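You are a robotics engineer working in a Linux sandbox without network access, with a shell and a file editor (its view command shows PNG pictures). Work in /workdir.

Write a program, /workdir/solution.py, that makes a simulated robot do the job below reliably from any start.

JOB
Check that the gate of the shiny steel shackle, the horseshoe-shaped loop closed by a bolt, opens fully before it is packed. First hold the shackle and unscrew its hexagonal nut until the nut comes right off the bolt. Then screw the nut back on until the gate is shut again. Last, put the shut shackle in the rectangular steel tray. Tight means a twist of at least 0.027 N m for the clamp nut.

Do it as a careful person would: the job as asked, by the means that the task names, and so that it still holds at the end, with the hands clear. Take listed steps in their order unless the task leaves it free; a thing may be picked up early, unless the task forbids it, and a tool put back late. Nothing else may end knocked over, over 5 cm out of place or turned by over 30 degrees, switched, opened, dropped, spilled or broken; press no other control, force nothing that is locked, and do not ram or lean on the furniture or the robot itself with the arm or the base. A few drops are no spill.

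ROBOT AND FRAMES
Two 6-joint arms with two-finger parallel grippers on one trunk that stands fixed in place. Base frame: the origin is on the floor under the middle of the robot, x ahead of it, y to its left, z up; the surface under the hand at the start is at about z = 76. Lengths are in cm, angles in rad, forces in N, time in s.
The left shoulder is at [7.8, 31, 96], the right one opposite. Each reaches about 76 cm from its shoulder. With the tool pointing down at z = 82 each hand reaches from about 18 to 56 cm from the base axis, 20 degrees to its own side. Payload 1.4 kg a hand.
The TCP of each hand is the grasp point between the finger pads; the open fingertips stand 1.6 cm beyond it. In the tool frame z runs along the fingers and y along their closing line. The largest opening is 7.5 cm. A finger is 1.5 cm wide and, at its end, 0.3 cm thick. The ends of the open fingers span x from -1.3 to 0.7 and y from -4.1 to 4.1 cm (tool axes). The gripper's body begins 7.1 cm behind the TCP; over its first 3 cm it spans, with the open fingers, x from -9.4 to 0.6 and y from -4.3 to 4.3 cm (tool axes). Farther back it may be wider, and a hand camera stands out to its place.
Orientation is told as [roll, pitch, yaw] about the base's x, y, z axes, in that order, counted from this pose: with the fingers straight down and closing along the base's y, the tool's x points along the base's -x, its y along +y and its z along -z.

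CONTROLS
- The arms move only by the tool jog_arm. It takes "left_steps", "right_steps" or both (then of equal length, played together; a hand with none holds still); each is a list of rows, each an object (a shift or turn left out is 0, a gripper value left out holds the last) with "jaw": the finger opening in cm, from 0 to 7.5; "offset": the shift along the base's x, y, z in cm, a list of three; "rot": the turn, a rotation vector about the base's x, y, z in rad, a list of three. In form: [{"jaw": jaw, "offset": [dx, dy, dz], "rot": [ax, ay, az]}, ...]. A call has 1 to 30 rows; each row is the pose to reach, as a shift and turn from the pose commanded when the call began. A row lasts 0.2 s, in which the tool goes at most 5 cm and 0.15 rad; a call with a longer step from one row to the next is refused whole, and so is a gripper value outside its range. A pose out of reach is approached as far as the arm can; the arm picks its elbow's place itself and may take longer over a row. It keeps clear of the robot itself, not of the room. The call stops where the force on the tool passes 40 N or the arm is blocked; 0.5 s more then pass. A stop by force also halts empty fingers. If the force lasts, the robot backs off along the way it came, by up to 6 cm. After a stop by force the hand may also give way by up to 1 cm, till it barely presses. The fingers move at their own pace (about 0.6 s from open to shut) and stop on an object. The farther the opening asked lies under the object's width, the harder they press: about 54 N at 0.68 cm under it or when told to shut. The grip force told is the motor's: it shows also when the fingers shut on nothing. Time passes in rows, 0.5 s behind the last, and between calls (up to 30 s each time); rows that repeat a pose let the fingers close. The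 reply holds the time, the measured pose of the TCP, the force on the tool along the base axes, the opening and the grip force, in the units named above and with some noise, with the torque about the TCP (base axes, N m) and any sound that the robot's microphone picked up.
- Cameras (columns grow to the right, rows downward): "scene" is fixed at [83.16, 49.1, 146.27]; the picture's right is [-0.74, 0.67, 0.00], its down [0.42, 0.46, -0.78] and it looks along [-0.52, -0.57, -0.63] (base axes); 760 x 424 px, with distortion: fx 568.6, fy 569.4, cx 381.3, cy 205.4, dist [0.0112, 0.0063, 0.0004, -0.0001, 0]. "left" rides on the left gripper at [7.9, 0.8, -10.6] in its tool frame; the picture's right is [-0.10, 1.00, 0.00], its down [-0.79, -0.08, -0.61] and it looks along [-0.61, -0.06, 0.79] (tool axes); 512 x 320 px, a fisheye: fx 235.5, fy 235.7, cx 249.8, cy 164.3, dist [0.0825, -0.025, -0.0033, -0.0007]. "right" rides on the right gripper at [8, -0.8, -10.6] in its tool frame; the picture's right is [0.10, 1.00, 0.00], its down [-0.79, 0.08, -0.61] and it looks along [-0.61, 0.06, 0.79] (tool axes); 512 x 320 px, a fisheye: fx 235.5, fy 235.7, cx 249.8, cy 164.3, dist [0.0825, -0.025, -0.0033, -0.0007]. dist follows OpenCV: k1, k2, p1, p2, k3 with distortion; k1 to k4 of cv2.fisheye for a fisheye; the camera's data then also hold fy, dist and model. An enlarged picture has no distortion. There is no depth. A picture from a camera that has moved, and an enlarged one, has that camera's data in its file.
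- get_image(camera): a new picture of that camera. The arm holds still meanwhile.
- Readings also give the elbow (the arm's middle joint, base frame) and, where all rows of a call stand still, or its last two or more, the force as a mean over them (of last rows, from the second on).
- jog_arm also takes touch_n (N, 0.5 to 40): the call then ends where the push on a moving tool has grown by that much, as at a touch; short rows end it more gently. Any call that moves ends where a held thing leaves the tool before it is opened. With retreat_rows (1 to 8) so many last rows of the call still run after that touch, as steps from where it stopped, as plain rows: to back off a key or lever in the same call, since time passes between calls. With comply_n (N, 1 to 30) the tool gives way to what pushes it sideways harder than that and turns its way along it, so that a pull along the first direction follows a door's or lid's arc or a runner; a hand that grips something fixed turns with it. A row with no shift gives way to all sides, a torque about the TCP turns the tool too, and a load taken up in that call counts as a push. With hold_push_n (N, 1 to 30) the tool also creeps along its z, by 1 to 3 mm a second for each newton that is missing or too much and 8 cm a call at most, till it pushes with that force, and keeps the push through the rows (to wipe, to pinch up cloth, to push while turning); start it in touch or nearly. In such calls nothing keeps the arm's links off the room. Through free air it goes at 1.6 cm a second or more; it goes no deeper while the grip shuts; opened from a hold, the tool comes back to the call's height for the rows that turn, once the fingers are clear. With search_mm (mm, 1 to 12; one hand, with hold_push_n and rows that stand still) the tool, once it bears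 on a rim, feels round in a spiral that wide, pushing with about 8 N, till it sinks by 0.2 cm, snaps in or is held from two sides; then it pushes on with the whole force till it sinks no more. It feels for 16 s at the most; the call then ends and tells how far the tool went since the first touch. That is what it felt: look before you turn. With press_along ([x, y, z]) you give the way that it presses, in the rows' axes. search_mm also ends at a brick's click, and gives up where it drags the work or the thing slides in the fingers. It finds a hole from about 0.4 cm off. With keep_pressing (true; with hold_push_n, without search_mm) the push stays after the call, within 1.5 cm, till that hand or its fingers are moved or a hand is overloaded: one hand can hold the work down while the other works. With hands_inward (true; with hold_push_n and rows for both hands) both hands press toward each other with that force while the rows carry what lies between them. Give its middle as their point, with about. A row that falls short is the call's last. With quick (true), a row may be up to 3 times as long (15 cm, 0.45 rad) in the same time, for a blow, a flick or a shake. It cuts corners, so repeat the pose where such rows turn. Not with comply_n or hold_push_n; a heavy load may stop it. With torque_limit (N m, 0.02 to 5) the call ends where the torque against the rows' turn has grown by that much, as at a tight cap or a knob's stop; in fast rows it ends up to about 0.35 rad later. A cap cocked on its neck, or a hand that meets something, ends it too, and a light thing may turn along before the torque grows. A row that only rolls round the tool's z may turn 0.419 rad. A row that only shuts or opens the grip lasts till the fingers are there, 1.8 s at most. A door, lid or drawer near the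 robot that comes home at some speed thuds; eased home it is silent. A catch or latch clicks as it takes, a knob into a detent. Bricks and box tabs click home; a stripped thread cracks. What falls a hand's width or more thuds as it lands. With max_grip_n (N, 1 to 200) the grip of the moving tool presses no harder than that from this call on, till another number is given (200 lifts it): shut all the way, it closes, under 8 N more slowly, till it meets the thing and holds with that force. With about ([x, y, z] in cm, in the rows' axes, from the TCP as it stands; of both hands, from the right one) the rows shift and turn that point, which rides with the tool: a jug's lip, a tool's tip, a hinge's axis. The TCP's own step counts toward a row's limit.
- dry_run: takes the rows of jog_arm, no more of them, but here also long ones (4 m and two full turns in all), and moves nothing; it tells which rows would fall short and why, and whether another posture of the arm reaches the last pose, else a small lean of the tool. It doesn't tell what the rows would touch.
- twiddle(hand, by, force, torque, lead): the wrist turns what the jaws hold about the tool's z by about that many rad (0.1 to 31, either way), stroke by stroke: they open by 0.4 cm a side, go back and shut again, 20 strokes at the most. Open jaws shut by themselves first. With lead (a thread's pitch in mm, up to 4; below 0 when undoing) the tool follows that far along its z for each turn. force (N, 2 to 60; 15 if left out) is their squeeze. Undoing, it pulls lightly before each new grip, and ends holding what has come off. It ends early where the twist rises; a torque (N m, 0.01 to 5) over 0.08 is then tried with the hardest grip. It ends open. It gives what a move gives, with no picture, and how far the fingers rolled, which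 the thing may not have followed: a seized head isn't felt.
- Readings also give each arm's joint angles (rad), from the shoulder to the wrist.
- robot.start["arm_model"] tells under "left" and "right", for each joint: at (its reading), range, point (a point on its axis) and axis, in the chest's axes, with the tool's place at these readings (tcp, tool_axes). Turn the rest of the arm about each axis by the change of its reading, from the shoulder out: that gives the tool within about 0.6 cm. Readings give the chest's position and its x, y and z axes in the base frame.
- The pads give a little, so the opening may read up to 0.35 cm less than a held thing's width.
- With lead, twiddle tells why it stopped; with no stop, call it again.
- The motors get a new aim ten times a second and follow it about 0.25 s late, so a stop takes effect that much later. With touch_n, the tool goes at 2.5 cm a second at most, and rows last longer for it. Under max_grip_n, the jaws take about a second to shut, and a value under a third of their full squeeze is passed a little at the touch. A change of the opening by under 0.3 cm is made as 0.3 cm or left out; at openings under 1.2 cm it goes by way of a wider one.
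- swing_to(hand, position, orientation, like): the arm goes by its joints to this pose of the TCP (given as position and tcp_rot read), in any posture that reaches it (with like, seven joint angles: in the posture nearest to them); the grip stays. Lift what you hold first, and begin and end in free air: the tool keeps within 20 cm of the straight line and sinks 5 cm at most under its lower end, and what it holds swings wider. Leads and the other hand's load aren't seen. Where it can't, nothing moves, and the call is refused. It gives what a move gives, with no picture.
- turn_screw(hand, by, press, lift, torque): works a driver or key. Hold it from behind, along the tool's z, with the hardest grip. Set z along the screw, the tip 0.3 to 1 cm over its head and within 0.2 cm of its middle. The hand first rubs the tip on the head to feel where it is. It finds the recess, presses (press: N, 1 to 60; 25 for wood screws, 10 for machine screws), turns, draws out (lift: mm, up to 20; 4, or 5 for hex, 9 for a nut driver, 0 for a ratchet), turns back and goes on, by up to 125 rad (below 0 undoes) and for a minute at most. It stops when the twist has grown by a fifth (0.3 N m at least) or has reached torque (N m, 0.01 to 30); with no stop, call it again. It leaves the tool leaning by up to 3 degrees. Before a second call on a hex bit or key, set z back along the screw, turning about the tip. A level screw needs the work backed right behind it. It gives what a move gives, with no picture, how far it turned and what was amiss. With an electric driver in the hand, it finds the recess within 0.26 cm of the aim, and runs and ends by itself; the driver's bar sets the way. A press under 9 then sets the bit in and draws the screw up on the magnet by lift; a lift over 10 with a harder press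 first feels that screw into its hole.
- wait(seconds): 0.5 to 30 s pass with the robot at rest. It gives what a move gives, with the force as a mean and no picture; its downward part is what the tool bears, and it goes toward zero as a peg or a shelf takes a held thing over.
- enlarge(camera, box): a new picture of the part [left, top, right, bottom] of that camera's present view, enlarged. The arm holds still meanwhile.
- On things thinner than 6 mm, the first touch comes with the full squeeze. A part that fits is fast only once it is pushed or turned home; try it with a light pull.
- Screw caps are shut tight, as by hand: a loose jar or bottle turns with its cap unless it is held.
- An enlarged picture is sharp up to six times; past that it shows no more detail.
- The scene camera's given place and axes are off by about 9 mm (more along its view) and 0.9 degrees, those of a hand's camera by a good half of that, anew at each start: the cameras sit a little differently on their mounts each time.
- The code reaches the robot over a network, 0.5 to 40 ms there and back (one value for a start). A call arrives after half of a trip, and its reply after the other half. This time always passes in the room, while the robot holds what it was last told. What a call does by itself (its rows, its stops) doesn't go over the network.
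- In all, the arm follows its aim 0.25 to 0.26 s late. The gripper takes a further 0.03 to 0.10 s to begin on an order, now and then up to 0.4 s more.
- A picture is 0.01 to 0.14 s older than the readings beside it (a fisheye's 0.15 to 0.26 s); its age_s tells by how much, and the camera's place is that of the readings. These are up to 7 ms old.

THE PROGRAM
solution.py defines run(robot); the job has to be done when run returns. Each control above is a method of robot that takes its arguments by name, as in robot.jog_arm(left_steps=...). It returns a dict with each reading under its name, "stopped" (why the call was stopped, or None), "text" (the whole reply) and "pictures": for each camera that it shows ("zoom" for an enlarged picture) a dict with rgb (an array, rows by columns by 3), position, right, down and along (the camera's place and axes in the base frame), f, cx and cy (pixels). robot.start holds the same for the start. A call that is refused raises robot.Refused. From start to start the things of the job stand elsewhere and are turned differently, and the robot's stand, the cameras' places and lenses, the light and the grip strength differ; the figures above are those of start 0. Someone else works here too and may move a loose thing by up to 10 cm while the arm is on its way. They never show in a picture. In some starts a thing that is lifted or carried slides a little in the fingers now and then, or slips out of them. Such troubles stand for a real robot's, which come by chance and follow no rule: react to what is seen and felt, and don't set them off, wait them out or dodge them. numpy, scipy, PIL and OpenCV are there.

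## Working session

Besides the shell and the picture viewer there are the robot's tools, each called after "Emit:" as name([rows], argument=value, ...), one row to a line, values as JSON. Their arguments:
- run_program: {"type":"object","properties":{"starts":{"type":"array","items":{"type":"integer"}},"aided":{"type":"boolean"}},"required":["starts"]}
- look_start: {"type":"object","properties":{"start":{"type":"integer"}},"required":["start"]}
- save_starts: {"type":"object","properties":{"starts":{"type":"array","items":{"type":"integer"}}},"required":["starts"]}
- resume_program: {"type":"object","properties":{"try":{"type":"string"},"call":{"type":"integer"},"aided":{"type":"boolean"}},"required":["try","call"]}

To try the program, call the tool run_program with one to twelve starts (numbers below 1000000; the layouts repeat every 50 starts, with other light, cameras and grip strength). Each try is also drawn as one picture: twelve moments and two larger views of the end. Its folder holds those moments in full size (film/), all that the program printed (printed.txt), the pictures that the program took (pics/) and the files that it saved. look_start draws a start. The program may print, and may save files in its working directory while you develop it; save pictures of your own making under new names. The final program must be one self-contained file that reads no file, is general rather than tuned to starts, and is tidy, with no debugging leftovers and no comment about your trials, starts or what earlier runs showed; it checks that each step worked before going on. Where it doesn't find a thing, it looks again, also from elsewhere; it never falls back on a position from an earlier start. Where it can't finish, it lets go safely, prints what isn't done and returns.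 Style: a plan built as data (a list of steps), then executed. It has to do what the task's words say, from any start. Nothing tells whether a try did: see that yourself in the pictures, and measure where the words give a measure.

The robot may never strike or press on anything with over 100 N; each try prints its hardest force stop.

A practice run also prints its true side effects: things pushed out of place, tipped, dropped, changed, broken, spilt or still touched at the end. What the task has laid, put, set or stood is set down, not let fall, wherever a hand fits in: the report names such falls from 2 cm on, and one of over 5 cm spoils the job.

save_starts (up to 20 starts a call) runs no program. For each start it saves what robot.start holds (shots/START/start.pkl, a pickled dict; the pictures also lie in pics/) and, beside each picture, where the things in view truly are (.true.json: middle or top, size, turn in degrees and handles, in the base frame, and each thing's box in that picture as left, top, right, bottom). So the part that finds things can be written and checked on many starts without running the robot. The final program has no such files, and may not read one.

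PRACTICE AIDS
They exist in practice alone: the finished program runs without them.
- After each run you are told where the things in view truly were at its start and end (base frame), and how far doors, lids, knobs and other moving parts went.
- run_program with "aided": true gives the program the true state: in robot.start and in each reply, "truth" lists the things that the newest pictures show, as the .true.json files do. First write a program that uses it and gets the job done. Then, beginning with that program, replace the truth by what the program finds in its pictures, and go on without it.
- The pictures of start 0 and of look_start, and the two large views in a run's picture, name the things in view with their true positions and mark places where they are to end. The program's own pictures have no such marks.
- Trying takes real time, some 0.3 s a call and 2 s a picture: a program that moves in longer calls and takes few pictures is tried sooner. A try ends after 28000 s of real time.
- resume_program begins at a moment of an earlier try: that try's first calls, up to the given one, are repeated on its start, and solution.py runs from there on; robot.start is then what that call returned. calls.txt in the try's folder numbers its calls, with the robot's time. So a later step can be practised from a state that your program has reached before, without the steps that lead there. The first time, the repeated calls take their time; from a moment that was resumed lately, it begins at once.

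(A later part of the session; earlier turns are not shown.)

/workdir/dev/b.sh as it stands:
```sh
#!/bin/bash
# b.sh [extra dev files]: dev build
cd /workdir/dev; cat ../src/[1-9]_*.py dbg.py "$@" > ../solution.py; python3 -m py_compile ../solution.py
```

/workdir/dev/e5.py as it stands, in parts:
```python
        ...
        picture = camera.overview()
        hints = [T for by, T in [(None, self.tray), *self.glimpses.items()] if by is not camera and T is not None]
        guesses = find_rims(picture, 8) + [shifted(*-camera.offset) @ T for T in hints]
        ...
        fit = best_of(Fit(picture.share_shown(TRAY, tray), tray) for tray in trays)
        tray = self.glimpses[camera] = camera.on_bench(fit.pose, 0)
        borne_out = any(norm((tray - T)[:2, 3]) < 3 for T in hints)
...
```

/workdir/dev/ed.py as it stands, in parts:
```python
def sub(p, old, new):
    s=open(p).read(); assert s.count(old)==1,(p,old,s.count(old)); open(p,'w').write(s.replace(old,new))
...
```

```bash
cd /workdir && cat src/3_vision.py; cat dev/sm.py dev/ed.py dev/x7.py dev/x6.py
```

```text
# ----------------------------------------------------------------------------------------------
# Pictures and model fitting
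# ----------------------------------------------------------------------------------------------

def sample(image, pixels):
    pixels = pixels.astype(np.float32)
    return cv2.remap(image, pixels[..., 0], pixels[..., 1], cv2.INTER_LINEAR, borderMode=cv2.BORDER_REPLICATE)


def edge_field(gray, blur):
    """Edge directions as doubled angles, so that it doesn't matter which side is the brighter."""
    gx, gy = cv2.Sobel(gray, -1, 1, 0) / 8, cv2.Sobel(gray, -1, 0, 1) / 8
    strength = gx * gx + gy * gy + .03 ** 2
    return cv2.GaussianBlur(np.dstack([(gx * gx - gy * gy) / strength, 2 * gx * gy / strength]), (0, 0), blur)


def line_field(gray):
    """The same for thin bright lines, such as the rim of a band of steel."""
    gray = cv2.GaussianBlur(gray, (0, 0), 1)
    xx, yy, xy = (-cv2.Sobel(gray, -1, *order) / 4 for order in ((2, 0), (0, 2), (1, 1)))
    slant = np.hypot(xx - yy, 2 * xy) + 1e-6
    strength = np.clip(xx + yy, 0, slant)
    return cv2.GaussianBlur(np.dstack([xx - yy, 2 * xy]) * (strength / (strength + .02) / slant)[..., None], (0, 0), .6)


def doubled(normals):
    a, b = normals.T
    return np.c_[a * a - b * b, 2 * a * b].astype(np.float32)


class Picture:
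    """A picture with its lens, its camera's pose and what screens its view."""

    def __init__(self, data, camera, screens=()):
        self.data, self.rgb, self.camera, self.screens = data, data['rgb'], camera, screens
        self.size = np.array(self.rgb.shape[1::-1])

    @cached_property
    def smooth(self):
        return cv2.GaussianBlur(self.rgb.astype(np.float32), (0, 0), .8)

    @cached_property
    def gray(self):
        return np.log(self.smooth + 40).mean(2)

    @cached_property
    def gradient(self):
        return np.dstack([cv2.Sobel(self.gray, -1, 1, 0), cv2.Sobel(self.gray, -1, 0, 1)]) / 8

    @cached_property
    def coarse_edges(self):
        return edge_field(cv2.resize(self.gray, None, fx=.5, fy=.5, interpolation=cv2.INTER_AREA), 1.2)

    def project(self, T, points):
        """Pixels of points that are given in the frame T."""
        x, y, z = np.moveaxis(apply(inv(self.camera) @ T, points), -1, 0)
        lens, k = self.data, self.data.get('dist')
        if lens.get('model') == 'fisheye':
            r = np.hypot(x, y) + 1e-12
            angle = np.arctan2(r, z)
            a = np.minimum(angle * angle, 2)
            scale = angle * (1 + a * (k[0] + a * (k[1] + a * (k[2] + a * k[3])))) / r
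            x, y = x * scale, y * scale
        else:
            x, y = x / np.maximum(z, .1), y / np.maximum(z, .1)
            if k is not None:
                a = np.minimum(x * x + y * y, 1)
                scale = 1 + a * (k[0] + a * (k[1] + a * k[4]))
                x, y = x * scale, y * scale
        return np.stack([lens['f'] * x + lens['cx'], lens.get('fy', lens['f']) * y + lens['cy']], -1)

    def shows(self, pixels, border=3):
        return ((pixels > border) & (pixels < self.size - 1 - border)).all(-1)

    def outline(self, shape, T, thinning=1):
        """The edge points of a shape at T that this camera has a free view of."""
        back = inv(T)
        return shape.outline(apply(back, self.camera[:3, 3]), [apply(back, s) for s in self.screens], thinning)

    def trace(self, T, points, runs):
        """Pixels of edge points, and the edges' normals in the picture."""
        pixels = self.project(T, points)
        return pixels, unit(self.project(T, points + .01 * runs) - pixels)[:, ::-1] * [1, -1]

    def edge_match(self, pixels, normals):
        """From 0 to 1: how clearly each pixel lies on an edge with that normal."""
        gradient = sample(self.gradient, pixels)
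        across, whole = (gradient * normals).sum(-1) ** 2, (gradient * gradient).sum(-1)
        return np.maximum(4 * across - 3 * whole, 0) / (whole + .02 ** 2)

    def share_shown(self, shape, T):
        """The share of the whole outline of a shape at T that shows as an edge."""
        pixels, normals = self.trace(T, *self.outline(shape, T))
        if not len(pixels):
            return 0
        matches = self.edge_match(pixels + np.multiply.outer((-1, 0, 1), normals), normals).max(0)
        return matches @ self.shows(pixels) / len(shape.outline(apply(inv(T), self.camera[:3, 3]))[0])

    def nearest_edges(self, pixels, normals, reach):
        """How far along its normal each pixel is from an edge, and how far that can be trusted."""
        steps = np.arange(-reach - 2, reach + 3)
        lines = pixels[:, None] + steps[:, None] * normals[:, None]
        aside = normals[:, None, ::-1] * [-2, 2]
        colours = sum(sample(self.smooth, lines + k * aside) for k in (-1, 0, 1)) / 3
        change = (colours[:, 2:] - colours[:, :-2]) / 2
        strength = np.sqrt(change.mean(2) ** 2 + 4 * change.var(2))
        before, here, after, steps = strength[:, :-2], strength[:, 1:-1], strength[:, 2:], steps[2:-2]
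        merit = ((here >= before) & (here > after)) * here / (here + 6) * np.exp(-(steps / reach) ** 2)
        best = np.arange(len(pixels)), merit.argmax(1)
        a, b, c = before[best], here[best], after[best]
        offsets = steps[best[1]] + np.clip(.5 * (a - c) / np.minimum(a - 2 * b + c, -1e-6), -.5, .5)
        return offsets, (merit[best] > 0) * b * b / (b * b + 9) * self.shows(pixels)


Fit = namedtuple('Fit', 'score pose')


def best_of(fits):
    return max(fits, key=lambda fit: fit.score, default=Fit(0, None))


def refine(pictures, outline, T, freedom, reaches):
    """Moves the pose T till outline(picture, T) lies on the pictures' edges.

    freedom tells how far T may be off along and about its own axes; reaches are the search
    widths of the rounds, in pixels. The score is the share of the outline that found an edge."""
    first, stiffness = T, 1 / np.asarray(freedom, float) ** 2
    nudges = [pose(e[:3], e[3:]) for e in 1e-4 * np.eye(6)]
    for reach in reaches:
        found, in_view = [], 0
        for picture in pictures:
            points, runs = outline(picture, T)
            if len(points) > 5:
                pixels, normals = picture.trace(T, points, runs)
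                slopes = [((picture.project(T @ n, points) - pixels) * normals).sum(1) / 1e-4 for n in nudges]
                found.append(np.column_stack([*slopes, *picture.nearest_edges(pixels, normals, reach)]))
                in_view += picture.shows(pixels).sum()
        if not found:
            return Fit(0, T)
        found = np.vstack(found)
        slopes, offsets, trust = found[:, :6], found[:, 6], found[:, 7]
        move, spread = np.zeros(6), max(reach / 2, 1.4)
        pull = stiffness * parts_of(inv(first) @ T)
        for width in (1.5, .75, .75, .75, .75, .75):
            weights = trust / (1 + ((offsets - slopes @ move) / (spread * width)) ** 2) ** 2 / spread ** 2
            move = np.linalg.solve(slopes.T * weights @ slopes + np.diag(stiffness), slopes.T * weights @ offsets - pull)
        T = T @ pose(move[:3], move[3:])
    return Fit((trust * np.exp(-.5 * (offsets - slopes @ move) ** 2)).sum() / max(in_view, .7 * len(found)), T)


def fit_shape(pictures, shape, T, freedom, reaches):
    return refine(pictures, lambda picture, at: picture.outline(shape, at), T, freedom, reaches)


def slide(picture, shape, T, reach):
    """Shifts a shape across an enlarged picture, by up to reach pixels, to where it matches best."""
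    pixels, normals = picture.trace(T, *picture.outline(shape, T, 1.5))
    seen = picture.shows(pixels)
    if not seen.any():
        return Fit(0, T)
    r = reach // 2
    field = np.pad(picture.coarse_edges, ((r, r), (r, r), (0, 0)))
    votes = sum(field[v:v + 2 * r + 1, u:u + 2 * r + 1] * way
                for (u, v), way in zip((pixels[seen] / 2 + .25).astype(int), doubled(normals[seen]))).sum(2)
    dv, du = 2 * (np.array(np.unravel_index(votes.argmax(), votes.shape)) - r)
    middle = pixels.mean(0) - [picture.data['cx'], picture.data['cy']]
    was, now = (unit(np.r_[p, picture.data['f']]) for p in (middle, middle + [du, dv]))
    return Fit(votes.max() / len(pixels), picture.camera @ pose(turn=np.cross(was, now)) @ inv(picture.camera) @ T)


def search(picture, shape, guesses, reach, keep, freedom=(2, 2, 2, .2, .2, .2), either_way=False):
    """The best fit of a shape near any of the guessed poses, whose distance may be off too."""
    eye, slid = picture.camera[:3, 3], []
    for T in guesses:
        for farther in np.array([-1, 0, 1]) * reach / 1800:
            slid.append(slide(picture, shape, pose((T[:3, 3] - eye) * farther) @ T, reach))
    slid.sort(key=lambda fit: -fit.score)
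    reaches = (16, 12, 9, 7, 5, 4, 3, 3)
    fits = [fit_shape([picture], shape, fit.pose, freedom, reaches) for fit in slid[:keep]]
    if either_way:
        fits.append(fit_shape([picture], shape, best_of(fits).pose @ OVERTURNED, freedom, reaches))
    return best_of(fits)


def scan_nut(pictures, T, shifts):
    """The best match of the nut among all its turns about its axis and these shifts in the frame T."""
    fits = []
    for turn in np.arange(16) * np.pi / 48:
        matches = [np.zeros((len(shifts), 1))]
        for picture in pictures:
            points, runs = (apply(turned(y=turn), v) for v in picture.outline(NUT, T @ turned(y=turn), 2))
            if len(points):
                pixels = picture.project(T, points + shifts[:, None])
                matches.append(picture.edge_match(pixels, picture.trace(T, points, runs)[1]))
        scores = np.hstack(matches).mean(1)
        fits.append(Fit(scores.max(), T @ pose(shifts[scores.argmax()], (0, turn, 0))))
    return best_of(fits)


def from_above(picture, cell, height):
    """A grid of points this high over the bench, their shades in the picture, and which of them it shows."""
    grid = np.dstack(np.meshgrid(np.arange(10, 90, cell), np.arange(-55, 55, cell), BENCH + height))
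    pixels = picture.project(np.eye(4), grid)
    return grid, sample(picture.gray, pixels), picture.shows(pixels)[..., None]


def peaks(grid, merit, count, apart):
    """The indices of the best points of a grid that lie at least so far apart."""
    for _ in range(count):
        at = np.unravel_index(merit.argmax(), merit.shape)
        merit = np.where(norm(grid - grid[at], axis=2) < apart, -np.inf, merit)
        yield at


def find_lumps(picture, count):
    """Level frames where a small thing stands out on the bench: edges of all directions, with few around."""
    def blurred(image, width):
        return cv2.GaussianBlur(image, (0, 0), width / .3)
    grid, shades, shown = from_above(picture, .3, 1.5)
    field = edge_field(shades / 2, .1) * shown
    mixed = blurred(norm(field, axis=2), 2) - norm(blurred(field, 2), axis=2)
    return [shifted(*grid[at][:2], BENCH) for at in peaks(grid, blurred(mixed, 2) - blurred(mixed, 6), count, 7)]


def find_rims(picture, count, cell=.35):
    """The poses on the bench at which the tray's rim would best match the picture."""
    points, runs = TRAY.outline(np.array([.1, .1, 1e3]), thinning=cell / TRAY.spacing)
    points, runs = (v[points[:, 2] > TRAY_SIZE[2] - .1] for v in (points, runs))
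    grid, shades, shown = from_above(picture, cell, TRAY_SIZE[2])
    field = (edge_field(shades, 1) + 3 * line_field(shades)) * shown
    half = int(norm(TRAY_SIZE) / 2 / cell) + 2
    turns, votes = [turned(z=k * np.pi / 60) for k in range(60)], []
    for turn in turns:
        u, v = (np.round(apply(turn, points)[:, :2] / cell).astype(int) + half).T
        kernel = np.zeros((2 * half + 1, 2 * half + 1, 2), np.float32)
        np.add.at(kernel, (v, u), -doubled(apply(turn, runs)[:, :2]))
        votes.append(sum(cv2.filter2D(field[..., k], -1, kernel[..., k], borderType=cv2.BORDER_CONSTANT) for k in (0, 1)))
    best_turn = np.argmax(votes, 0)
    return [shifted(*grid[at][:2], BENCH) @ turns[best_turn[at]] for at in peaks(grid, np.max(votes, 0), count, 2)]


def fit_mount(pictures, openings):
    """A hand camera's true pose in the tool frame, from pictures of its own fingers.

    The pictures' cameras are given in the tool frame."""
    opening_of = dict(zip(pictures, openings))
    shift = np.zeros(3)
    for step, n in ((.25, 7), (.12, 3), (.05, 3)):
        grid = step * np.mgrid[-n:n + 1, -n:n + 1, -5:6].reshape(3, -1).T * [1, 1, 1.8]
        shifts, contrast = shift + grid @ pictures[0].camera[:3, :3].T, 0
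        for picture in pictures:
            points, runs = finger_outline(opening_of[picture], .25)
            shade = np.log(np.clip(cv2.GaussianBlur(picture.smooth.mean(2), (0, 0), 1.3), 25, 110))
            aside = picture.trace(np.eye(4), points, runs)[1] * max(1.5, step * picture.data['f'] / 13)
            pixels = picture.project(np.eye(4), points + shifts[:, None])
            contrast = contrast + (sample(shade, pixels + aside) - sample(shade, pixels - aside)).mean(1)
        shift = shifts[np.abs(contrast).argmax()]
    fit = refine(pictures, lambda picture, _: finger_outline(opening_of[picture], .12), pose(shift),
                 (.5, .5, .5, .01, .01, .01), (8, 6, 4, 3, 3, 2))
    return Fit(fit.score, inv(fit.pose) @ pictures[0].camera)


# sm.py RUN : one line per try
import sys,glob,re,numpy as np
for d in sorted(glob.glob(f'/workdir/runs/{sys.argv[1]}_*'),key=lambda d:int(d.split('start')[1])):
    L=open(d+'/log.txt').read().split('\n')
    g=lambda p:[m.group(1) for l in L if (m:=re.search(p,l))]
    H=[np.array(h.split(),float) for h in g(r'HELD \[(.*?)\]')]
    dh=np.abs(np.array(H)-H[0]).max(0) if H else np.zeros(6)
    mn=lambda p:min(map(float,g(p)),default=0)
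    print(d.split('start')[1].rjust(4),'slip',''.join(x[0] for x in g(r'SLIPON (\w+)')),'pull',''.join(x[0] for x in g(r'PULL (\w+)')),'turns',len(g(r'(TURNED)')),'y',g(r'TURNED \w+ (\S+)')[-1:],
      f'held {dh[:3].max():.2f} {dh[3:].max():.2f}','min sight',mn(r'sight \d+ (\S+)'),'hold',mn(r'check_hold \d+ (\S+)'),'nut',mn(r'NUT (\S+)'),'conf',g(r'confirm \d+ (\S+)'),'tray',' '.join(g(r'TRAY (\w+ \S+)')).replace('scene ','s').replace('right ','r').replace('left ','l')[:60])
def sub(p, old, new):
    s=open(p).read(); assert s.count(old)==1,(p,old,s.count(old)); open(p,'w').write(s.replace(old,new))
def between(p,a,b,new):
    s=open(p).read(); i=s.index(a); j=s.index(b,i) if b else len(s); open(p,'w').write(s[:i]+new+s[j:])
G,M,V,R,J=('/workdir/src/'+f for f in ('1_geom.py','2_models.py','3_vision.py','4_robot.py','5_job.py'))
D='/workdir/dev/dbg.py'
PLAN = [s for s in PLAN if s.gives not in ('nut loose', 'gate opened', 'nut on', 'nut down')]
PLAN = [s._replace(action=lambda j: None) if s.gives == 'nut tight' else s for s in PLAN]
RESUME = ('028_start7', 289)
def exp(self):
    t = self.turner
    def rep(tag):
        t.jog([dict()] * 8); m = np.array(t.reading('moment')) @ t.tool[:3, 2]
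        say('M', tag, f'{m:.3f} lag {(t.command - t.angles)[5]:.3f} roll {self.bearing().roll:.3f} open {t.opening} phase {self.read_nut():.3f}')
    def twist(d):
        t.jog([dict(rot=(t.tool[:3, 2] * d * k / 2).tolist()) for k in (1, 2)]); t.command = t.command + [0, 0, 0, 0, 0, d * np.sign(t.chain.forward(t.command)[1][3:, 5] @ t.tool[:3, 2])]
    self.grip_nut(-.7); rep('grip')
    for d in [.02] * 10 + [-.02] * 16 + [-.05] * 5 + [.03] * 18: twist(d); rep(d)
    raise SystemExit
PLAN = [PLAN[0]._replace(action=exp, gives='x', needed_for='x')]
```

```bash
cd /workdir/dev && python3 - <<'E'
from ed import *
sub(J,"if by is not camera and T is not None]","if by != camera.name and T is not None]")
sub(J,"self.glimpses[camera] =","self.glimpses[camera.name] =")
E
./b.sh x7.py
```

```text
(no output)
```

Emit:
run_program(starts=[16])

```text
start 16: the program ran to its end; ended at 103 s after 77 calls; force stops 0; side effects: none; picture: runs/035_start16/film.png
truly, at the start (base frame, cm): gate clamp middle [50.0, 9.6, 77.4], turned 0.0 degrees; steel tray middle [25.6, -12.0, 78.0], turned 58.0 degrees; rusty plate middle [39.8, -37.3, 76.1], turned -135.0 degrees; scrap plate middle [46.2, -30.9, 76.1], turned -135.0 degrees; angle iron middle [52.3, -25.3, 77.7], turned 126.0 degrees; cement flake middle [51.3, -44.2, 76.2], turned -32.0 degrees; cement flake middle [52.7, -42.1, 76.1], turned -5.0 degrees; clamp nut middle [46.7, 7.4, 77.6], turned 0.0 degrees; stone chip middle [55.9, -23.3, 76.8], turned -104.0 degrees; polish tin middle [14.8, -62.9, 77.4], turned -135.0 degrees; stone chip middle [57.0, -39.6, 76.4], turned -112.0 degrees; stone chip middle [58.4, -26.3, 76.5], turned -125.0 degrees; stone chip middle [57.5, -20.0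, 76.7], turned -78.0 degrees; cement flake middle [55.8, -49.2, 76.2], turned -24.0 degrees; stone chip middle [60.4, -23.7, 76.3], turned -29.0 degrees; stone chip middle [61.4, -34.3, 76.4], turned -121.0 degrees
truly, at the end (base frame, cm): gate clamp middle [27.1, -13.0, 77.8], turned -68.0 degrees; steel tray middle [25.6, -12.0, 78.0], turned 58.0 degrees; rusty plate middle [39.8, -37.3, 76.1], turned -135.0 degrees; scrap plate middle [46.2, -30.9, 76.1], turned -135.0 degrees; cement flake middle [51.3, -44.2, 76.2], turned -32.0 degrees; cement flake middle [52.7, -42.1, 76.1], turned -5.0 degrees; cement flake middle [47.2, -52.8, 76.1], turned 26.0 degrees; angle iron middle [52.3, -25.3, 77.7], turned 126.0 degrees; stone chip middle [57.0, -39.6, 76.4], turned -112.0 degrees; cement flake middle [55.8, -49.2, 76.2], turned -24.0 degrees; gear wheel middle [41.8, -65.9, 80.0], turned -135.0 degrees; stone chip middle [55.9, -23.3, 76.8], turned -104.0 degrees; stone chip middle [60.7, -40.1, 76.4], turned -36.0 degrees; clamp nut middle [23.8, -10.7, 78.0], turned -68.0 degrees; stone chip middle [58.4, -26.3, 76.5], turned -125.0 degrees; stone chip middle [61.4, -34.3, 76.4], turned -121.0 degrees
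[77] real 152 cpu 22
```

```bash
cd /workdir/dev && grep -E "TRAY|LOWER|confirm" ../runs/035_start16/log.txt | cut -c1-200; ./b.sh
```

```text
[1 0.0]   #0 TRAY scene 0.72 [ 26.651 -14.367  76.     -0.016   0.035   1.027]
[58 73.3]   #16 TRAY right 0.62 [ 24.7   -11.835  76.      0.033   0.02    1.016]
[61 78.9]   #18 TRAY scene 0.66 [ 25.754 -13.904  76.     -0.016   0.03    1.026]
[72 93.1]   LOWER 8.0:-0.10/-3 6.5:0.34/1 5.0:-0.15/0 4.0:-0.07/-1 3.4:0.06/0 2.8:0.10/-1 2.2:-0.02/0 1.6:-0.15/1 1.0:0.41/1 0.4:0.94/2 -0.2:1.47/4
[75 98.3]   #19 confirm 110 0.58 d [ 0.894  0.099  0.169 -0.009 -0.022 -0.003]
[77 103.4]   #20 TRAY scene 0.71 [ 25.497 -13.993  76.     -0.036   0.022   1.054]
```

Emit:
run_program(starts=[116,59,100,101,102,103,104,105,106,107,108,110])

```text
start 116: the program ran to its end; ended at 640 s after 378 calls; force stops 0; side effects: none; picture: runs/036_start116/film.png
truly, at the start (base frame, cm): gate clamp middle [50.0, 9.6, 77.4], turned 0.0 degrees; steel tray middle [25.6, -12.0, 78.0], turned 58.0 degrees; rusty plate middle [39.8, -37.3, 76.1], turned -135.0 degrees; scrap plate middle [46.2, -30.9, 76.1], turned -135.0 degrees; angle iron middle [52.3, -25.3, 77.7], turned 126.0 degrees; cement flake middle [51.3, -44.2, 76.2], turned -32.0 degrees; cement flake middle [49.1, -49.6, 76.2], turned 3.0 degrees; cement flake middle [47.2, -52.8, 76.1], turned 26.0 degrees; clamp nut middle [46.7, 7.4, 77.6], turned 0.0 degrees; stone chip middle [55.9, -23.3, 76.8], turned -104.0 degrees; polish tin middle [14.8, -62.9, 77.4], turned -135.0 degrees; stone chip middle [57.0, -39.6, 76.4], turned -112.0 degrees; stone chip middle [57.5, -20.0, 76.7], turned -78.0 degrees; stone chip middle [61.4, -34.3, 76.4], turned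 -121.0 degrees; stone chip middle [60.7, -40.1, 76.4], turned -36.0 degrees; gear wheel middle [41.8, -65.9, 80.0], turned -135.0 degrees
truly, at the end (base frame, cm): gate clamp middle [27.1, -12.5, 77.8], turned -69.0 degrees; steel tray middle [25.6, -12.0, 78.0], turned 58.0 degrees; rusty plate middle [39.8, -37.3, 76.1], turned -135.0 degrees; scrap plate middle [46.2, -30.9, 76.1], turned -135.0 degrees; cement flake middle [47.2, -52.8, 76.1], turned 26.0 degrees; angle iron middle [52.3, -25.3, 77.7], turned 126.0 degrees; cement flake middle [53.2, -51.0, 76.2], turned -10.0 degrees; stone chip middle [57.0, -39.6, 76.4], turned -112.0 degrees; cement flake middle [55.8, -49.2, 76.2], turned -24.0 degrees; gear wheel middle [41.8, -65.9, 80.0], turned -135.0 degrees; stone chip middle [55.9, -23.3, 76.8], turned -104.0 degrees; stone chip middle [60.7, -40.1, 76.4], turned -36.0 degrees; clamp nut middle [23.9, -10.1, 78.0], turned 111.0 degrees; stone chip middle [61.4, -34.3, 76.4], turned -121.0 degrees; polish tin middle [14.8, -62.9, 77.4], turned -135.0 degrees; square bar middle [56.6, -57.4, 76.7], turned -135.0 degrees
truly, parts that move: pliers handle turns from 0 (shut) to 32 (open) degrees: 0 at the start, 0 to 0 on the way, 0 at the end
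[378] real 905 cpu 32

start 59: the program ran to its end; ended at 640 s after 380 calls; force stops 0; side effects: none; picture: runs/036_start59/film.png
truly, at the start (base frame, cm): gate clamp middle [57.1, 2.6, 77.4], turned 0.0 degrees; steel tray middle [40.0, -19.7, 78.0], turned 138.0 degrees; rusty plate middle [46.9, -44.4, 76.1], turned -135.0 degrees; scrap plate middle [53.3, -38.0, 76.1], turned -135.0 degrees; angle iron middle [59.4, -32.4, 77.7], turned 126.0 degrees; stone chip middle [63.0, -30.4, 76.8], turned -104.0 degrees; stone chip middle [64.6, -27.0, 76.7], turned -78.0 degrees; stone chip middle [65.5, -33.4, 76.5], turned -125.0 degrees; stone chip middle [68.6, -35.3, 76.4], turned -41.0 degrees; cement flake middle [58.4, -51.3, 76.2], turned -32.0 degrees
truly, at the end (base frame, cm): gate clamp middle [38.0, -16.5, 77.8], turned -56.0 degrees; steel tray middle [40.0, -19.7, 78.0], turned 138.0 degrees; rusty plate middle [46.9, -44.4, 76.1], turned -135.0 degrees; clamp nut middle [34.3, -14.9, 78.0], turned 124.0 degrees; scrap plate middle [53.3, -38.0, 76.1], turned -135.0 degrees; angle iron middle [59.4, -32.4, 77.7], turned 126.0 degrees; cement flake middle [58.4, -51.3, 76.2], turned -32.0 degrees; stone chip middle [63.0, -30.4, 76.8], turned -104.0 degrees; stone chip middle [64.1, -46.7, 76.4], turned -112.0 degrees; polish tin middle [21.9, -70.0, 77.4], turned -135.0 degrees; stone chip middle [65.5, -33.4, 76.5], turned -125.0 degrees; stone chip middle [64.6, -27.0, 76.7], turned -78.0 degrees; stone chip middle [68.4, -41.3, 76.4], turned -121.0 degrees; stone chip middle [68.6, -35.3, 76.4], turned -41.0 degrees; stone chip middle [67.8, -47.2, 76.4], turned -36.0 degrees; gear wheel middle [48.9, -73.0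, 80.0], turned -135.0 degrees
[380] real 886 cpu 38

start 100: the program ran to its end; ended at 635 s after 373 calls; force stops 0; side effects: none; picture: runs/036_start100/film.png
truly, at the start (base frame, cm): gate clamp middle [53.5, 6.1, 77.4], turned 0.0 degrees; steel tray middle [36.2, -14.1, 78.0], turned 22.0 degrees; clamp nut middle [50.2, 3.9, 77.6], turned 0.0 degrees; rusty plate middle [43.4, -40.9, 76.1], turned -135.0 degrees; scrap plate middle [49.8, -34.4, 76.1], turned -135.0 degrees; angle iron middle [55.9, -28.8, 77.7], turned 126.0 degrees; stone chip middle [59.4, -26.8, 76.8], turned -104.0 degrees; stone chip middle [61.0, -23.5, 76.7], turned -78.0 degrees; stone chip middle [63.7, -23.8, 76.4], turned -62.0 degrees; stone chip middle [62.0, -29.8, 76.5], turned -125.0 degrees; stone chip middle [63.9, -27.3, 76.3], turned -29.0 degrees; stone chip middle [67.3, -18.6, 76.3], turned -170.0 degrees
truly, at the end (base frame, cm): gate clamp middle [37.9, -15.2, 77.8], turned -58.0 degrees; steel tray middle [36.2, -14.1, 78.0], turned 22.0 degrees; rusty plate middle [43.4, -40.9, 76.1], turned -135.0 degrees; scrap plate middle [49.8, -34.4, 76.1], turned -135.0 degrees; clamp nut middle [34.3, -13.6, 78.0], turned 122.0 degrees; angle iron middle [55.9, -28.8, 77.7], turned 126.0 degrees; cement flake middle [54.9, -47.8, 76.2], turned -32.0 degrees; cement flake middle [52.6, -53.2, 76.2], turned 3.0 degrees; stone chip middle [60.6, -43.2, 76.4], turned -112.0 degrees; stone chip middle [59.4, -26.8, 76.8], turned -104.0 degrees; cement flake middle [59.3, -52.7, 76.2], turned -24.0 degrees; stone chip middle [62.0, -29.8, 76.5], turned -125.0 degrees; polish tin middle [18.4, -66.5, 77.4], turned -135.0 degrees;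 gear wheel middle [45.3, -69.5, 80.0], turned -135.0 degrees; stone chip middle [61.0, -23.5, 76.7], turned -78.0 degrees; stone chip middle [64.3, -43.6, 76.4], turned -36.0 degrees
[373] real 900 cpu 41

start 101: the program ran to its end; ended at 1491 s after 703 calls; force stops 0; side effects: gate clamp is still touched; picture: runs/036_start101/film.png
truly, at the start (base frame, cm): gate clamp middle [57.1, 9.6, 77.4], turned 0.0 degrees; steel tray middle [41.8, -7.4, 78.0], turned -66.0 degrees; rusty plate middle [46.9, -37.3, 76.1], turned -135.0 degrees; scrap plate middle [53.3, -30.9, 76.1], turned -135.0 degrees; angle iron middle [59.4, -25.3, 77.7], turned 126.0 degrees; clamp nut middle [53.8, 7.5, 77.6], turned 0.0 degrees; stone chip middle [63.0, -23.3, 76.8], turned -104.0 degrees; stone chip middle [64.6, -19.9, 76.7], turned -78.0 degrees; stone chip middle [65.5, -26.3, 76.5], turned -125.0 degrees; stone chip middle [67.2, -20.2, 76.4], turned -62.0 degrees; stone chip middle [67.4, -23.7, 76.3], turned -29.0 degrees; cement flake middle [63.1, -34.9, 76.2], turned -46.0 degrees
truly, at the end (base frame, cm): gate clamp middle [31.0, -38.4, 98.5], turned 7.0 degrees; steel tray middle [41.8, -7.4, 78.0], turned -66.0 degrees; clamp nut middle [28.0, -41.3, 99.0], turned -173.0 degrees; rusty plate middle [46.9, -37.3, 76.1], turned -135.0 degrees; cement flake middle [50.6, -47.6, 76.2], turned -16.0 degrees; scrap plate middle [53.3, -30.9, 76.1], turned -135.0 degrees; cement flake middle [56.2, -49.6, 76.2], turned 3.0 degrees; cement flake middle [54.3, -52.8, 76.1], turned 26.0 degrees; cement flake middle [58.4, -44.2, 76.2], turned -32.0 degrees; polish tin middle [21.9, -62.9, 77.4], turned -135.0 degrees; cement flake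 middle [59.8, -42.1, 76.1], turned -5.0 degrees; angle iron middle [59.4, -25.3, 77.7], turned 126.0 degrees; cement flake middle [57.0, -53.6, 76.2], turned -102.0 degrees; wire end middle [59.9, -47.8, 76.1], turned -92.0 degrees; gear wheel middle [48.9, -65.9, 80.0], turned -135.0 degrees; cement flake middle [63.1, -34.9, 76.2], turned -46.0 degrees
[325] Could not screw the nut down: the right camera does not show the shackle where it should be.
[345] Could not bring the free hand to the nut: the shackle has to be taken anew.
[372] Could not take hold of the shackle: the shackle is not between the fingers.
[535] Could not find the shackle: no camera shows the shackle.
[697] Could not find the shackle: no camera shows the shackle.
[703] Not done: find the shackle; take hold of the shackle; bring the free hand to the nut; screw the nut down; tighten the nut; lay the shackle in the tray; see that it lies in the tray.
[703] real 2387 cpu 823

start 102: the program ran to its end; ended at 597 s after 348 calls; force stops 0; side effects: none; picture: runs/036_start102/film.png
truly, at the start (base frame, cm): gate clamp middle [57.1, 2.6, 77.4], turned 0.0 degrees; steel tray middle [40.0, -14.9, 78.0], turned -113.0 degrees; clamp nut middle [53.8, 0.4, 77.6], turned 0.0 degrees; rusty plate middle [46.9, -44.4, 76.1], turned -135.0 degrees; scrap plate middle [53.3, -38.0, 76.1], turned -135.0 degrees; angle iron middle [59.4, -32.4, 77.7], turned 126.0 degrees; stone chip middle [63.0, -30.4, 76.8], turned -104.0 degrees
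truly, at the end (base frame, cm): gate clamp middle [41.6, -14.1, 77.8], turned -55.0 degrees; steel tray middle [40.0, -14.9, 78.0], turned -113.0 degrees; rusty plate middle [46.9, -44.4, 76.1], turned -135.0 degrees; scrap plate middle [53.3, -38.0, 76.1], turned -135.0 degrees; clamp nut middle [37.9, -12.7, 78.0], turned -55.0 degrees; cement flake middle [50.6, -54.7, 76.2], turned -16.0 degrees; angle iron middle [59.4, -32.4, 77.7], turned 126.0 degrees; cement flake middle [58.4, -51.3, 76.2], turned -32.0 degrees; cement flake middle [59.8, -49.2, 76.1], turned -5.0 degrees; cement flake middle [56.1, -56.7, 76.2], turned 3.0 degrees; cement flake middle [54.3, -59.9, 76.1], turned 26.0 degrees; stone chip middle [63.0, -30.4, 76.8], turned -104.0 degrees; cement flake middle [61.4, -51.2, 76.2], turned -115.0 degrees; wire end middle [59.9, -54.8, 76.1], turned -92.0 degrees; stone chip middle [64.1, -46.7, 76.4], turned -112.0 degrees; stone chip middle [65.5, -33.4, 76.5], turned -125.0 degrees
truly, parts that move: pliers handle turns from 0 (shut) to 32 (open) degrees: 0 at the start, 0 to 0 on the way, 0 at the end
[348] real 832 cpu 32

start 103: the program ran to its end; ended at 636 s after 367 calls; force stops 0; side effects: none; picture: runs/036_start103/film.png
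truly, at the start (base frame, cm): gate clamp middle [60.6, 6.1, 77.4], turned 0.0 degrees; steel tray middle [38.4, -21.3, 78.0], turned -126.0 degrees; rusty plate middle [50.4, -40.9, 76.1], turned -135.0 degrees; scrap plate middle [56.9, -34.4, 76.1], turned -135.0 degrees; angle iron middle [62.9, -28.8, 77.7], turned 126.0 degrees; stone chip middle [66.5, -26.8, 76.8], turned -104.0 degrees; cement flake middle [54.1, -51.2, 76.2], turned -16.0 degrees; stone chip middle [68.1, -23.5, 76.7], turned -78.0 degrees; clamp nut middle [57.3, 3.9, 77.6], turned 0.0 degrees; stone chip middle [69.0, -29.8, 76.5], turned -125.0 degrees
truly, at the end (base frame, cm): gate clamp middle [39.0, -19.6, 77.8], turned -54.0 degrees; steel tray middle [38.4, -21.3, 78.0], turned -126.0 degrees; rusty plate middle [50.4, -40.9, 76.1], turned -135.0 degrees; clamp nut middle [35.3, -18.2, 78.0], turned 126.0 degrees; cement flake middle [54.1, -51.2, 76.2], turned -16.0 degrees; scrap plate middle [56.9, -34.4, 76.1], turned -135.0 degrees; polish tin middle [25.5, -66.5, 77.4], turned -135.0 degrees; angle iron middle [62.9, -28.8, 77.7], turned 126.0 degrees; cement flake middle [59.7, -53.2, 76.2], turned 3.0 degrees; gear wheel middle [52.4, -69.5, 80.0], turned -135.0 degrees; stone chip middle [67.6, -43.2, 76.4], turned -112.0 degrees; stone chip middle [66.5, -26.8, 76.8], turned -104.0 degrees; wax tin middle [32.2, -74.6, 77.7], turned -135.0 degrees; stone chip middle [69.0, -29.8, 76.5], turned -125.0 degrees; stone chip middle [68.1, -23.5, 76.7], turned -78.0 degrees
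truly, parts that move: pliers handle turns from 0 (shut) to 32 (open) degrees: 0 at the start, 0 to 0 on the way, 0 at the end
[301] Could not tighten the nut: the nut still turns freely.
[367] real 898 cpu 34

start 104: the program ran to its end; ended at 617 s after 347 calls; force stops 0; side effects: none; picture: runs/036_start104/film.png
truly, at the start (base frame, cm): gate clamp middle [53.5, 6.1, 77.4], turned 0.0 degrees; steel tray middle [33.9, -15.8, 78.0], turned -177.0 degrees; rusty plate middle [43.4, -40.9, 76.1], turned -135.0 degrees; scrap plate middle [49.8, -34.5, 76.1], turned -135.0 degrees; angle iron middle [55.8, -28.9, 77.7], turned 126.0 degrees; stone chip middle [59.4, -26.9, 76.8], turned -104.0 degrees; stone chip middle [61.0, -23.5, 76.7], turned -78.0 degrees; stone chip middle [61.9, -29.9, 76.5], turned -125.0 degrees; clamp nut middle [50.2, 3.9, 77.6], turned 0.0 degrees; stone chip middle [63.7, -23.8, 76.4], turned -62.0 degrees; stone chip middle [65.0, -31.7, 76.4], turned -41.0 degrees; cement flake middle [54.9, -47.8, 76.2], turned -32.0 degrees; stone chip middle [66.9, -27.4, 76.3], turned -46.0 degrees; stone chip middle [60.5, -43.2, 76.4], turned -112.0 degrees; stone chip middle [67.3, -18.6, 76.3], turned -170.0 degrees; stone chip middle [64.9, -37.8, 76.4], turned -121.0 degrees
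truly, at the end (base frame, cm): gate clamp middle [35.6, -15.8, 77.8], turned -61.0 degrees; steel tray middle [33.9, -15.8, 78.0], turned -177.0 degrees; rusty plate middle [43.4, -40.9, 76.1], turned -135.0 degrees; scrap plate middle [49.8, -34.5, 76.1], turned -135.0 degrees; clamp nut middle [32.1, -13.9, 78.0], turned -61.0 degrees; angle iron middle [55.8, -28.9, 77.7], turned 126.0 degrees; cement flake middle [54.9, -47.8, 76.2], turned -32.0 degrees; stone chip middle [60.5, -43.2, 76.4], turned -112.0 degrees; stone chip middle [59.4, -26.9, 76.8], turned -104.0 degrees; stone chip middle [61.9, -29.9, 76.5], turned -125.0 degrees; cement flake middle [59.3, -52.8, 76.2], turned -24.0 degrees; stone chip middle [61.0, -23.5, 76.7], turned -78.0 degrees; polish tin middle [18.4, -66.5, 77.4], turned -135.0 degrees; stone chip middle [64.9, -37.8, 76.4], turned -121.0 degrees; stone chip middle [64.3, -43.6, 76.4], turned -36.0 degrees; gear wheel middle [45.3, -69.5, 80.0], turned -135.0 degrees
truly, parts that move: pliers handle turns from 0 (shut) to 32 (open) degrees: 0 at the start, 0 to 0 on the way, 0 at the end
[347] real 876 cpu 45

start 105: the program ran to its end; ended at 666 s after 416 calls; force stops 0; side effects: none; picture: runs/036_start105/film.png
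truly, at the start (base frame, cm): gate clamp middle [57.1, 16.7, 77.4], turned 0.0 degrees; steel tray middle [42.9, -3.1, 78.0], turned -39.0 degrees; clamp nut middle [53.8, 14.5, 77.6], turned 0.0 degrees; rusty plate middle [46.9, -30.3, 76.1], turned -135.0 degrees; scrap plate middle [53.3, -23.8, 76.1], turned -135.0 degrees; angle iron middle [59.4, -18.2, 77.7], turned 126.0 degrees
truly, at the end (base frame, cm): gate clamp middle [43.8, -3.9, 77.8], turned -42.0 degrees; steel tray middle [42.9, -3.1, 78.0], turned -39.0 degrees; rusty plate middle [46.9, -30.3, 76.1], turned -135.0 degrees; polish tin middle [21.9, -55.9, 77.4], turned -135.0 degrees; gear wheel middle [48.9, -58.9, 80.0], turned -135.0 degrees; wax tin middle [28.6, -64.0, 77.7], turned -135.0 degrees; cement flake middle [58.4, -37.2, 76.2], turned -32.0 degrees; scrap plate middle [53.3, -23.8, 76.1], turned -135.0 degrees; stone chip middle [64.1, -32.6, 76.4], turned -112.0 degrees; angle iron middle [59.4, -18.2, 77.7], turned 126.0 degrees; wire offcut middle [61.6, -54.1, 77.6], turned -137.0 degrees; square bar middle [63.6, -50.4, 76.7], turned -135.0 degrees; clamp nut middle [39.8, -3.3, 78.0], turned -42.0 degrees; stone chip middle [67.8, -33.0, 76.4], turned -36.0 degrees; brass bush middle [33.2, -75.7, 79.5], slid to 0.0 (shut 0.0, open 2.0); stone chip middle [68.4, -27.2, 76.4], turned -121.0 degrees
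truly, parts that move: brass bush slides from 0 (shut) to 20 (open) mm: 0 at the start, 0 to 0 on the way, 0 at the end; pliers handle turns from 0 (shut) to 32 (open) degrees: 0 at the start, 0 to 0 on the way, 0 at the end
[416] real 960 cpu 41

start 106: the program ran to its end; ended at 624 s after 361 calls; force stops 0; side effects: none; picture: runs/036_start106/film.png
truly, at the start (base frame, cm): gate clamp middle [60.6, 13.2, 77.4], turned 0.0 degrees; steel tray middle [39.7, -10.5, 78.0], turned -2.0 degrees; clamp nut middle [57.3, 11.0, 77.6], turned 0.0 degrees; rusty plate middle [50.4, -33.8, 76.1], turned -135.0 degrees; scrap plate middle [56.9, -27.4, 76.1], turned -135.0 degrees; angle iron middle [62.9, -21.8, 77.7], turned 126.0 degrees; stone chip middle [66.5, -19.8, 76.8], turned -104.0 degrees; stone chip middle [68.1, -16.4, 76.7], turned -78.0 degrees
truly, at the end (base frame, cm): gate clamp middle [40.3, -11.2, 77.8], turned -50.0 degrees; steel tray middle [39.7, -10.5, 78.0], turned -2.0 degrees; rusty plate middle [50.4, -33.8, 76.1], turned -135.0 degrees; polish tin middle [25.5, -59.4, 77.4], turned -135.0 degrees; clamp nut middle [36.5, -10.0, 78.0], turned 130.0 degrees; scrap plate middle [56.9, -27.4, 76.1], turned -135.0 degrees; cement flake middle [57.8, -49.3, 76.1], turned 26.0 degrees; cement flake middle [59.7, -46.1, 76.2], turned 3.0 degrees; wax tin middle [32.2, -67.5, 77.7], turned -135.0 degrees; gear wheel middle [52.4, -62.4, 80.0], turned -135.0 degrees; cement flake middle [61.9, -40.7, 76.2], turned -32.0 degrees; cement flake middle [63.3, -38.6, 76.1], turned -5.0 degrees; cement flake middle [63.8, -47.4, 76.2], turned -10.0 degrees; angle iron middle [62.9, -21.8, 77.7], turned 126.0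 degrees; cement flake middle [66.6, -31.3, 76.2], turned -46.0 degrees; cement flake middle [66.4, -45.7, 76.2], turned -24.0 degrees
[361] real 901 cpu 36

start 107: the program ran to its end; ended at 577 s after 334 calls; force stops 0; side effects: none; picture: runs/036_start107/film.png
truly, at the start (base frame, cm): gate clamp middle [53.5, 6.1, 77.4], turned 0.0 degrees; steel tray middle [35.4, -13.1, 78.0], turned -84.0 degrees; clamp nut middle [50.2, 3.9, 77.6], turned 0.0 degrees; rusty plate middle [43.4, -40.9, 76.1], turned -135.0 degrees; scrap plate middle [49.8, -34.4, 76.1], turned -135.0 degrees; angle iron middle [55.9, -28.8, 77.7], turned 126.0 degrees; stone chip middle [59.4, -26.8, 76.8], turned -104.0 degrees; stone chip middle [61.0, -23.5, 76.7], turned -78.0 degrees; stone chip middle [62.0, -29.8, 76.5], turned -125.0 degrees; stone chip middle [63.7, -23.8, 76.4], turned -62.0 degrees; stone chip middle [63.9, -27.3, 76.3], turned -29.0 degrees; cement flake middle [59.6, -38.4, 76.2], turned -46.0 degrees; stone chip middle [65.0, -31.7, 76.4], turned -41.0 degrees
truly, at the end (base frame, cm): gate clamp middle [35.8, -13.1, 77.8], turned -59.0 degrees; steel tray middle [35.4, -13.1, 78.0], turned -84.0 degrees; rusty plate middle [43.4, -40.9, 76.1], turned -135.0 degrees; scrap plate middle [49.8, -34.4, 76.1], turned -135.0 degrees; angle iron middle [55.9, -28.8, 77.7], turned 126.0 degrees; cement flake middle [54.9, -47.8, 76.2], turned -32.0 degrees; cement flake middle [56.2, -45.6, 76.1], turned -5.0 degrees; cement flake middle [52.6, -53.2, 76.2], turned 3.0 degrees; clamp nut middle [32.2, -11.4, 78.0], turned -59.0 degrees; cement flake middle [59.6, -38.4, 76.2], turned -46.0 degrees; stone chip middle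 [60.6, -43.2, 76.4], turned -112.0 degrees; stone chip middle [59.4, -26.8, 76.8], turned -104.0 degrees; cement flake middle [56.7, -54.5, 76.2], turned -10.0 degrees; stone chip middle [62.0, -29.8, 76.5], turned -125.0 degrees; cement flake middle [60.7, -49.9, 76.2], turned -57.0 degrees; cement flake middle [59.3, -52.7, 76.2], turned -24.0 degrees
[334] real 857 cpu 32

start 108: the program ran to its end; ended at 638 s after 410 calls; force stops 0; side effects: none; picture: runs/036_start108/film.png
truly, at the start (base frame, cm): gate clamp middle [60.6, 13.2, 77.4], turned 0.0 degrees; steel tray middle [41.8, -6.2, 78.0], turned 89.0 degrees; clamp nut middle [57.3, 11.0, 77.6], turned 0.0 degrees; rusty plate middle [50.4, -33.8, 76.1], turned -135.0 degrees; scrap plate middle [56.9, -27.4, 76.1], turned -135.0 degrees; angle iron middle [62.9, -21.8, 77.7], turned 126.0 degrees
truly, at the end (base frame, cm): gate clamp middle [42.2, -7.0, 77.8], turned -50.0 degrees; steel tray middle [41.8, -6.2, 78.0], turned 89.0 degrees; rusty plate middle [50.4, -33.8, 76.1], turned -135.0 degrees; polish tin middle [25.5, -59.4, 77.4], turned -135.0 degrees; cement flake middle [54.1, -44.1, 76.2], turned -16.0 degrees; scrap plate middle [56.9, -27.4, 76.1], turned -135.0 degrees; cement flake middle [57.8, -49.3, 76.1], turned 26.0 degrees; wax tin middle [32.2, -67.5, 77.7], turned -135.0 degrees; gear wheel middle [52.4, -62.4, 80.0], turned -135.0 degrees; clamp nut middle [38.4, -5.9, 78.0], turned -50.0 degrees; angle iron middle [62.9, -21.8, 77.7], turned 126.0 degrees; stone chip middle [67.6, -36.1, 76.4], turned -112.0 degrees; wire offcut middle [65.2, -57.6, 77.6], turned -137.0 degrees; square bar middle [67.2, -53.9, 76.7], turned -135.0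 degrees; stone chip middle [66.5, -19.8, 76.8], turned -104.0 degrees
[410] real 898 cpu 34

start 110: the program ran to its end; ended at 584 s after 348 calls; force stops 0; side effects: none; picture: runs/036_start110/film.png
truly, at the start (base frame, cm): gate clamp middle [57.1, 9.6, 77.4], turned 0.0 degrees; steel tray middle [43.5, -12.2, 78.0], turned 54.0 degrees; rusty plate middle [46.9, -37.3, 76.1], turned -135.0 degrees; clamp nut middle [53.8, 7.5, 77.6], turned 0.0 degrees; scrap plate middle [53.3, -30.9, 76.1], turned -135.0 degrees; angle iron middle [59.4, -25.3, 77.7], turned 126.0 degrees; stone chip middle [63.0, -23.3, 76.8], turned -104.0 degrees; stone chip middle [64.6, -19.9, 76.7], turned -78.0 degrees; stone chip middle [67.2, -20.2, 76.4], turned -62.0 degrees; stone chip middle [65.5, -26.3, 76.5], turned -125.0 degrees; stone chip middle [67.4, -23.7, 76.3], turned -29.0 degrees
truly, at the end (base frame, cm): gate clamp middle [46.2, -10.3, 77.8], turned -53.0 degrees; steel tray middle [43.5, -12.2, 78.0], turned 54.0 degrees; rusty plate middle [46.9, -37.3, 76.1], turned -135.0 degrees; scrap plate middle [53.3, -30.9, 76.1], turned -135.0 degrees; polish tin middle [21.9, -62.9, 77.4], turned -135.0 degrees; angle iron middle [59.4, -25.3, 77.7], turned 126.0 degrees; gear wheel middle [48.9, -65.9, 80.0], turned -135.0 degrees; clamp nut middle [42.4, -9.0, 78.0], turned -53.0 degrees; cement flake middle [63.1, -34.9, 76.2], turned -46.0 degrees; stone chip middle [64.1, -39.6, 76.4], turned -112.0 degrees; wax tin middle [28.7, -71.1, 77.7], turned -135.0 degrees; stone chip middle [63.0, -23.3, 76.8], turned -104.0 degrees; stone chip middle [65.5, -26.3, 76.5], turned -125.0 degrees; stone chip middle [67.8, -40.1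, 76.4], turned -36.0 degrees; stone chip middle [68.4, -34.3, 76.4], turned -121.0 degrees; square bar middle [63.7, -57.4, 76.7], turned -135.0 degrees
truly, parts that move: pliers handle turns from 0 (shut) to 32 (open) degrees: 0 at the start, 0 to 0 on the way, 0 at the end
[348] real 840 cpu 32
```

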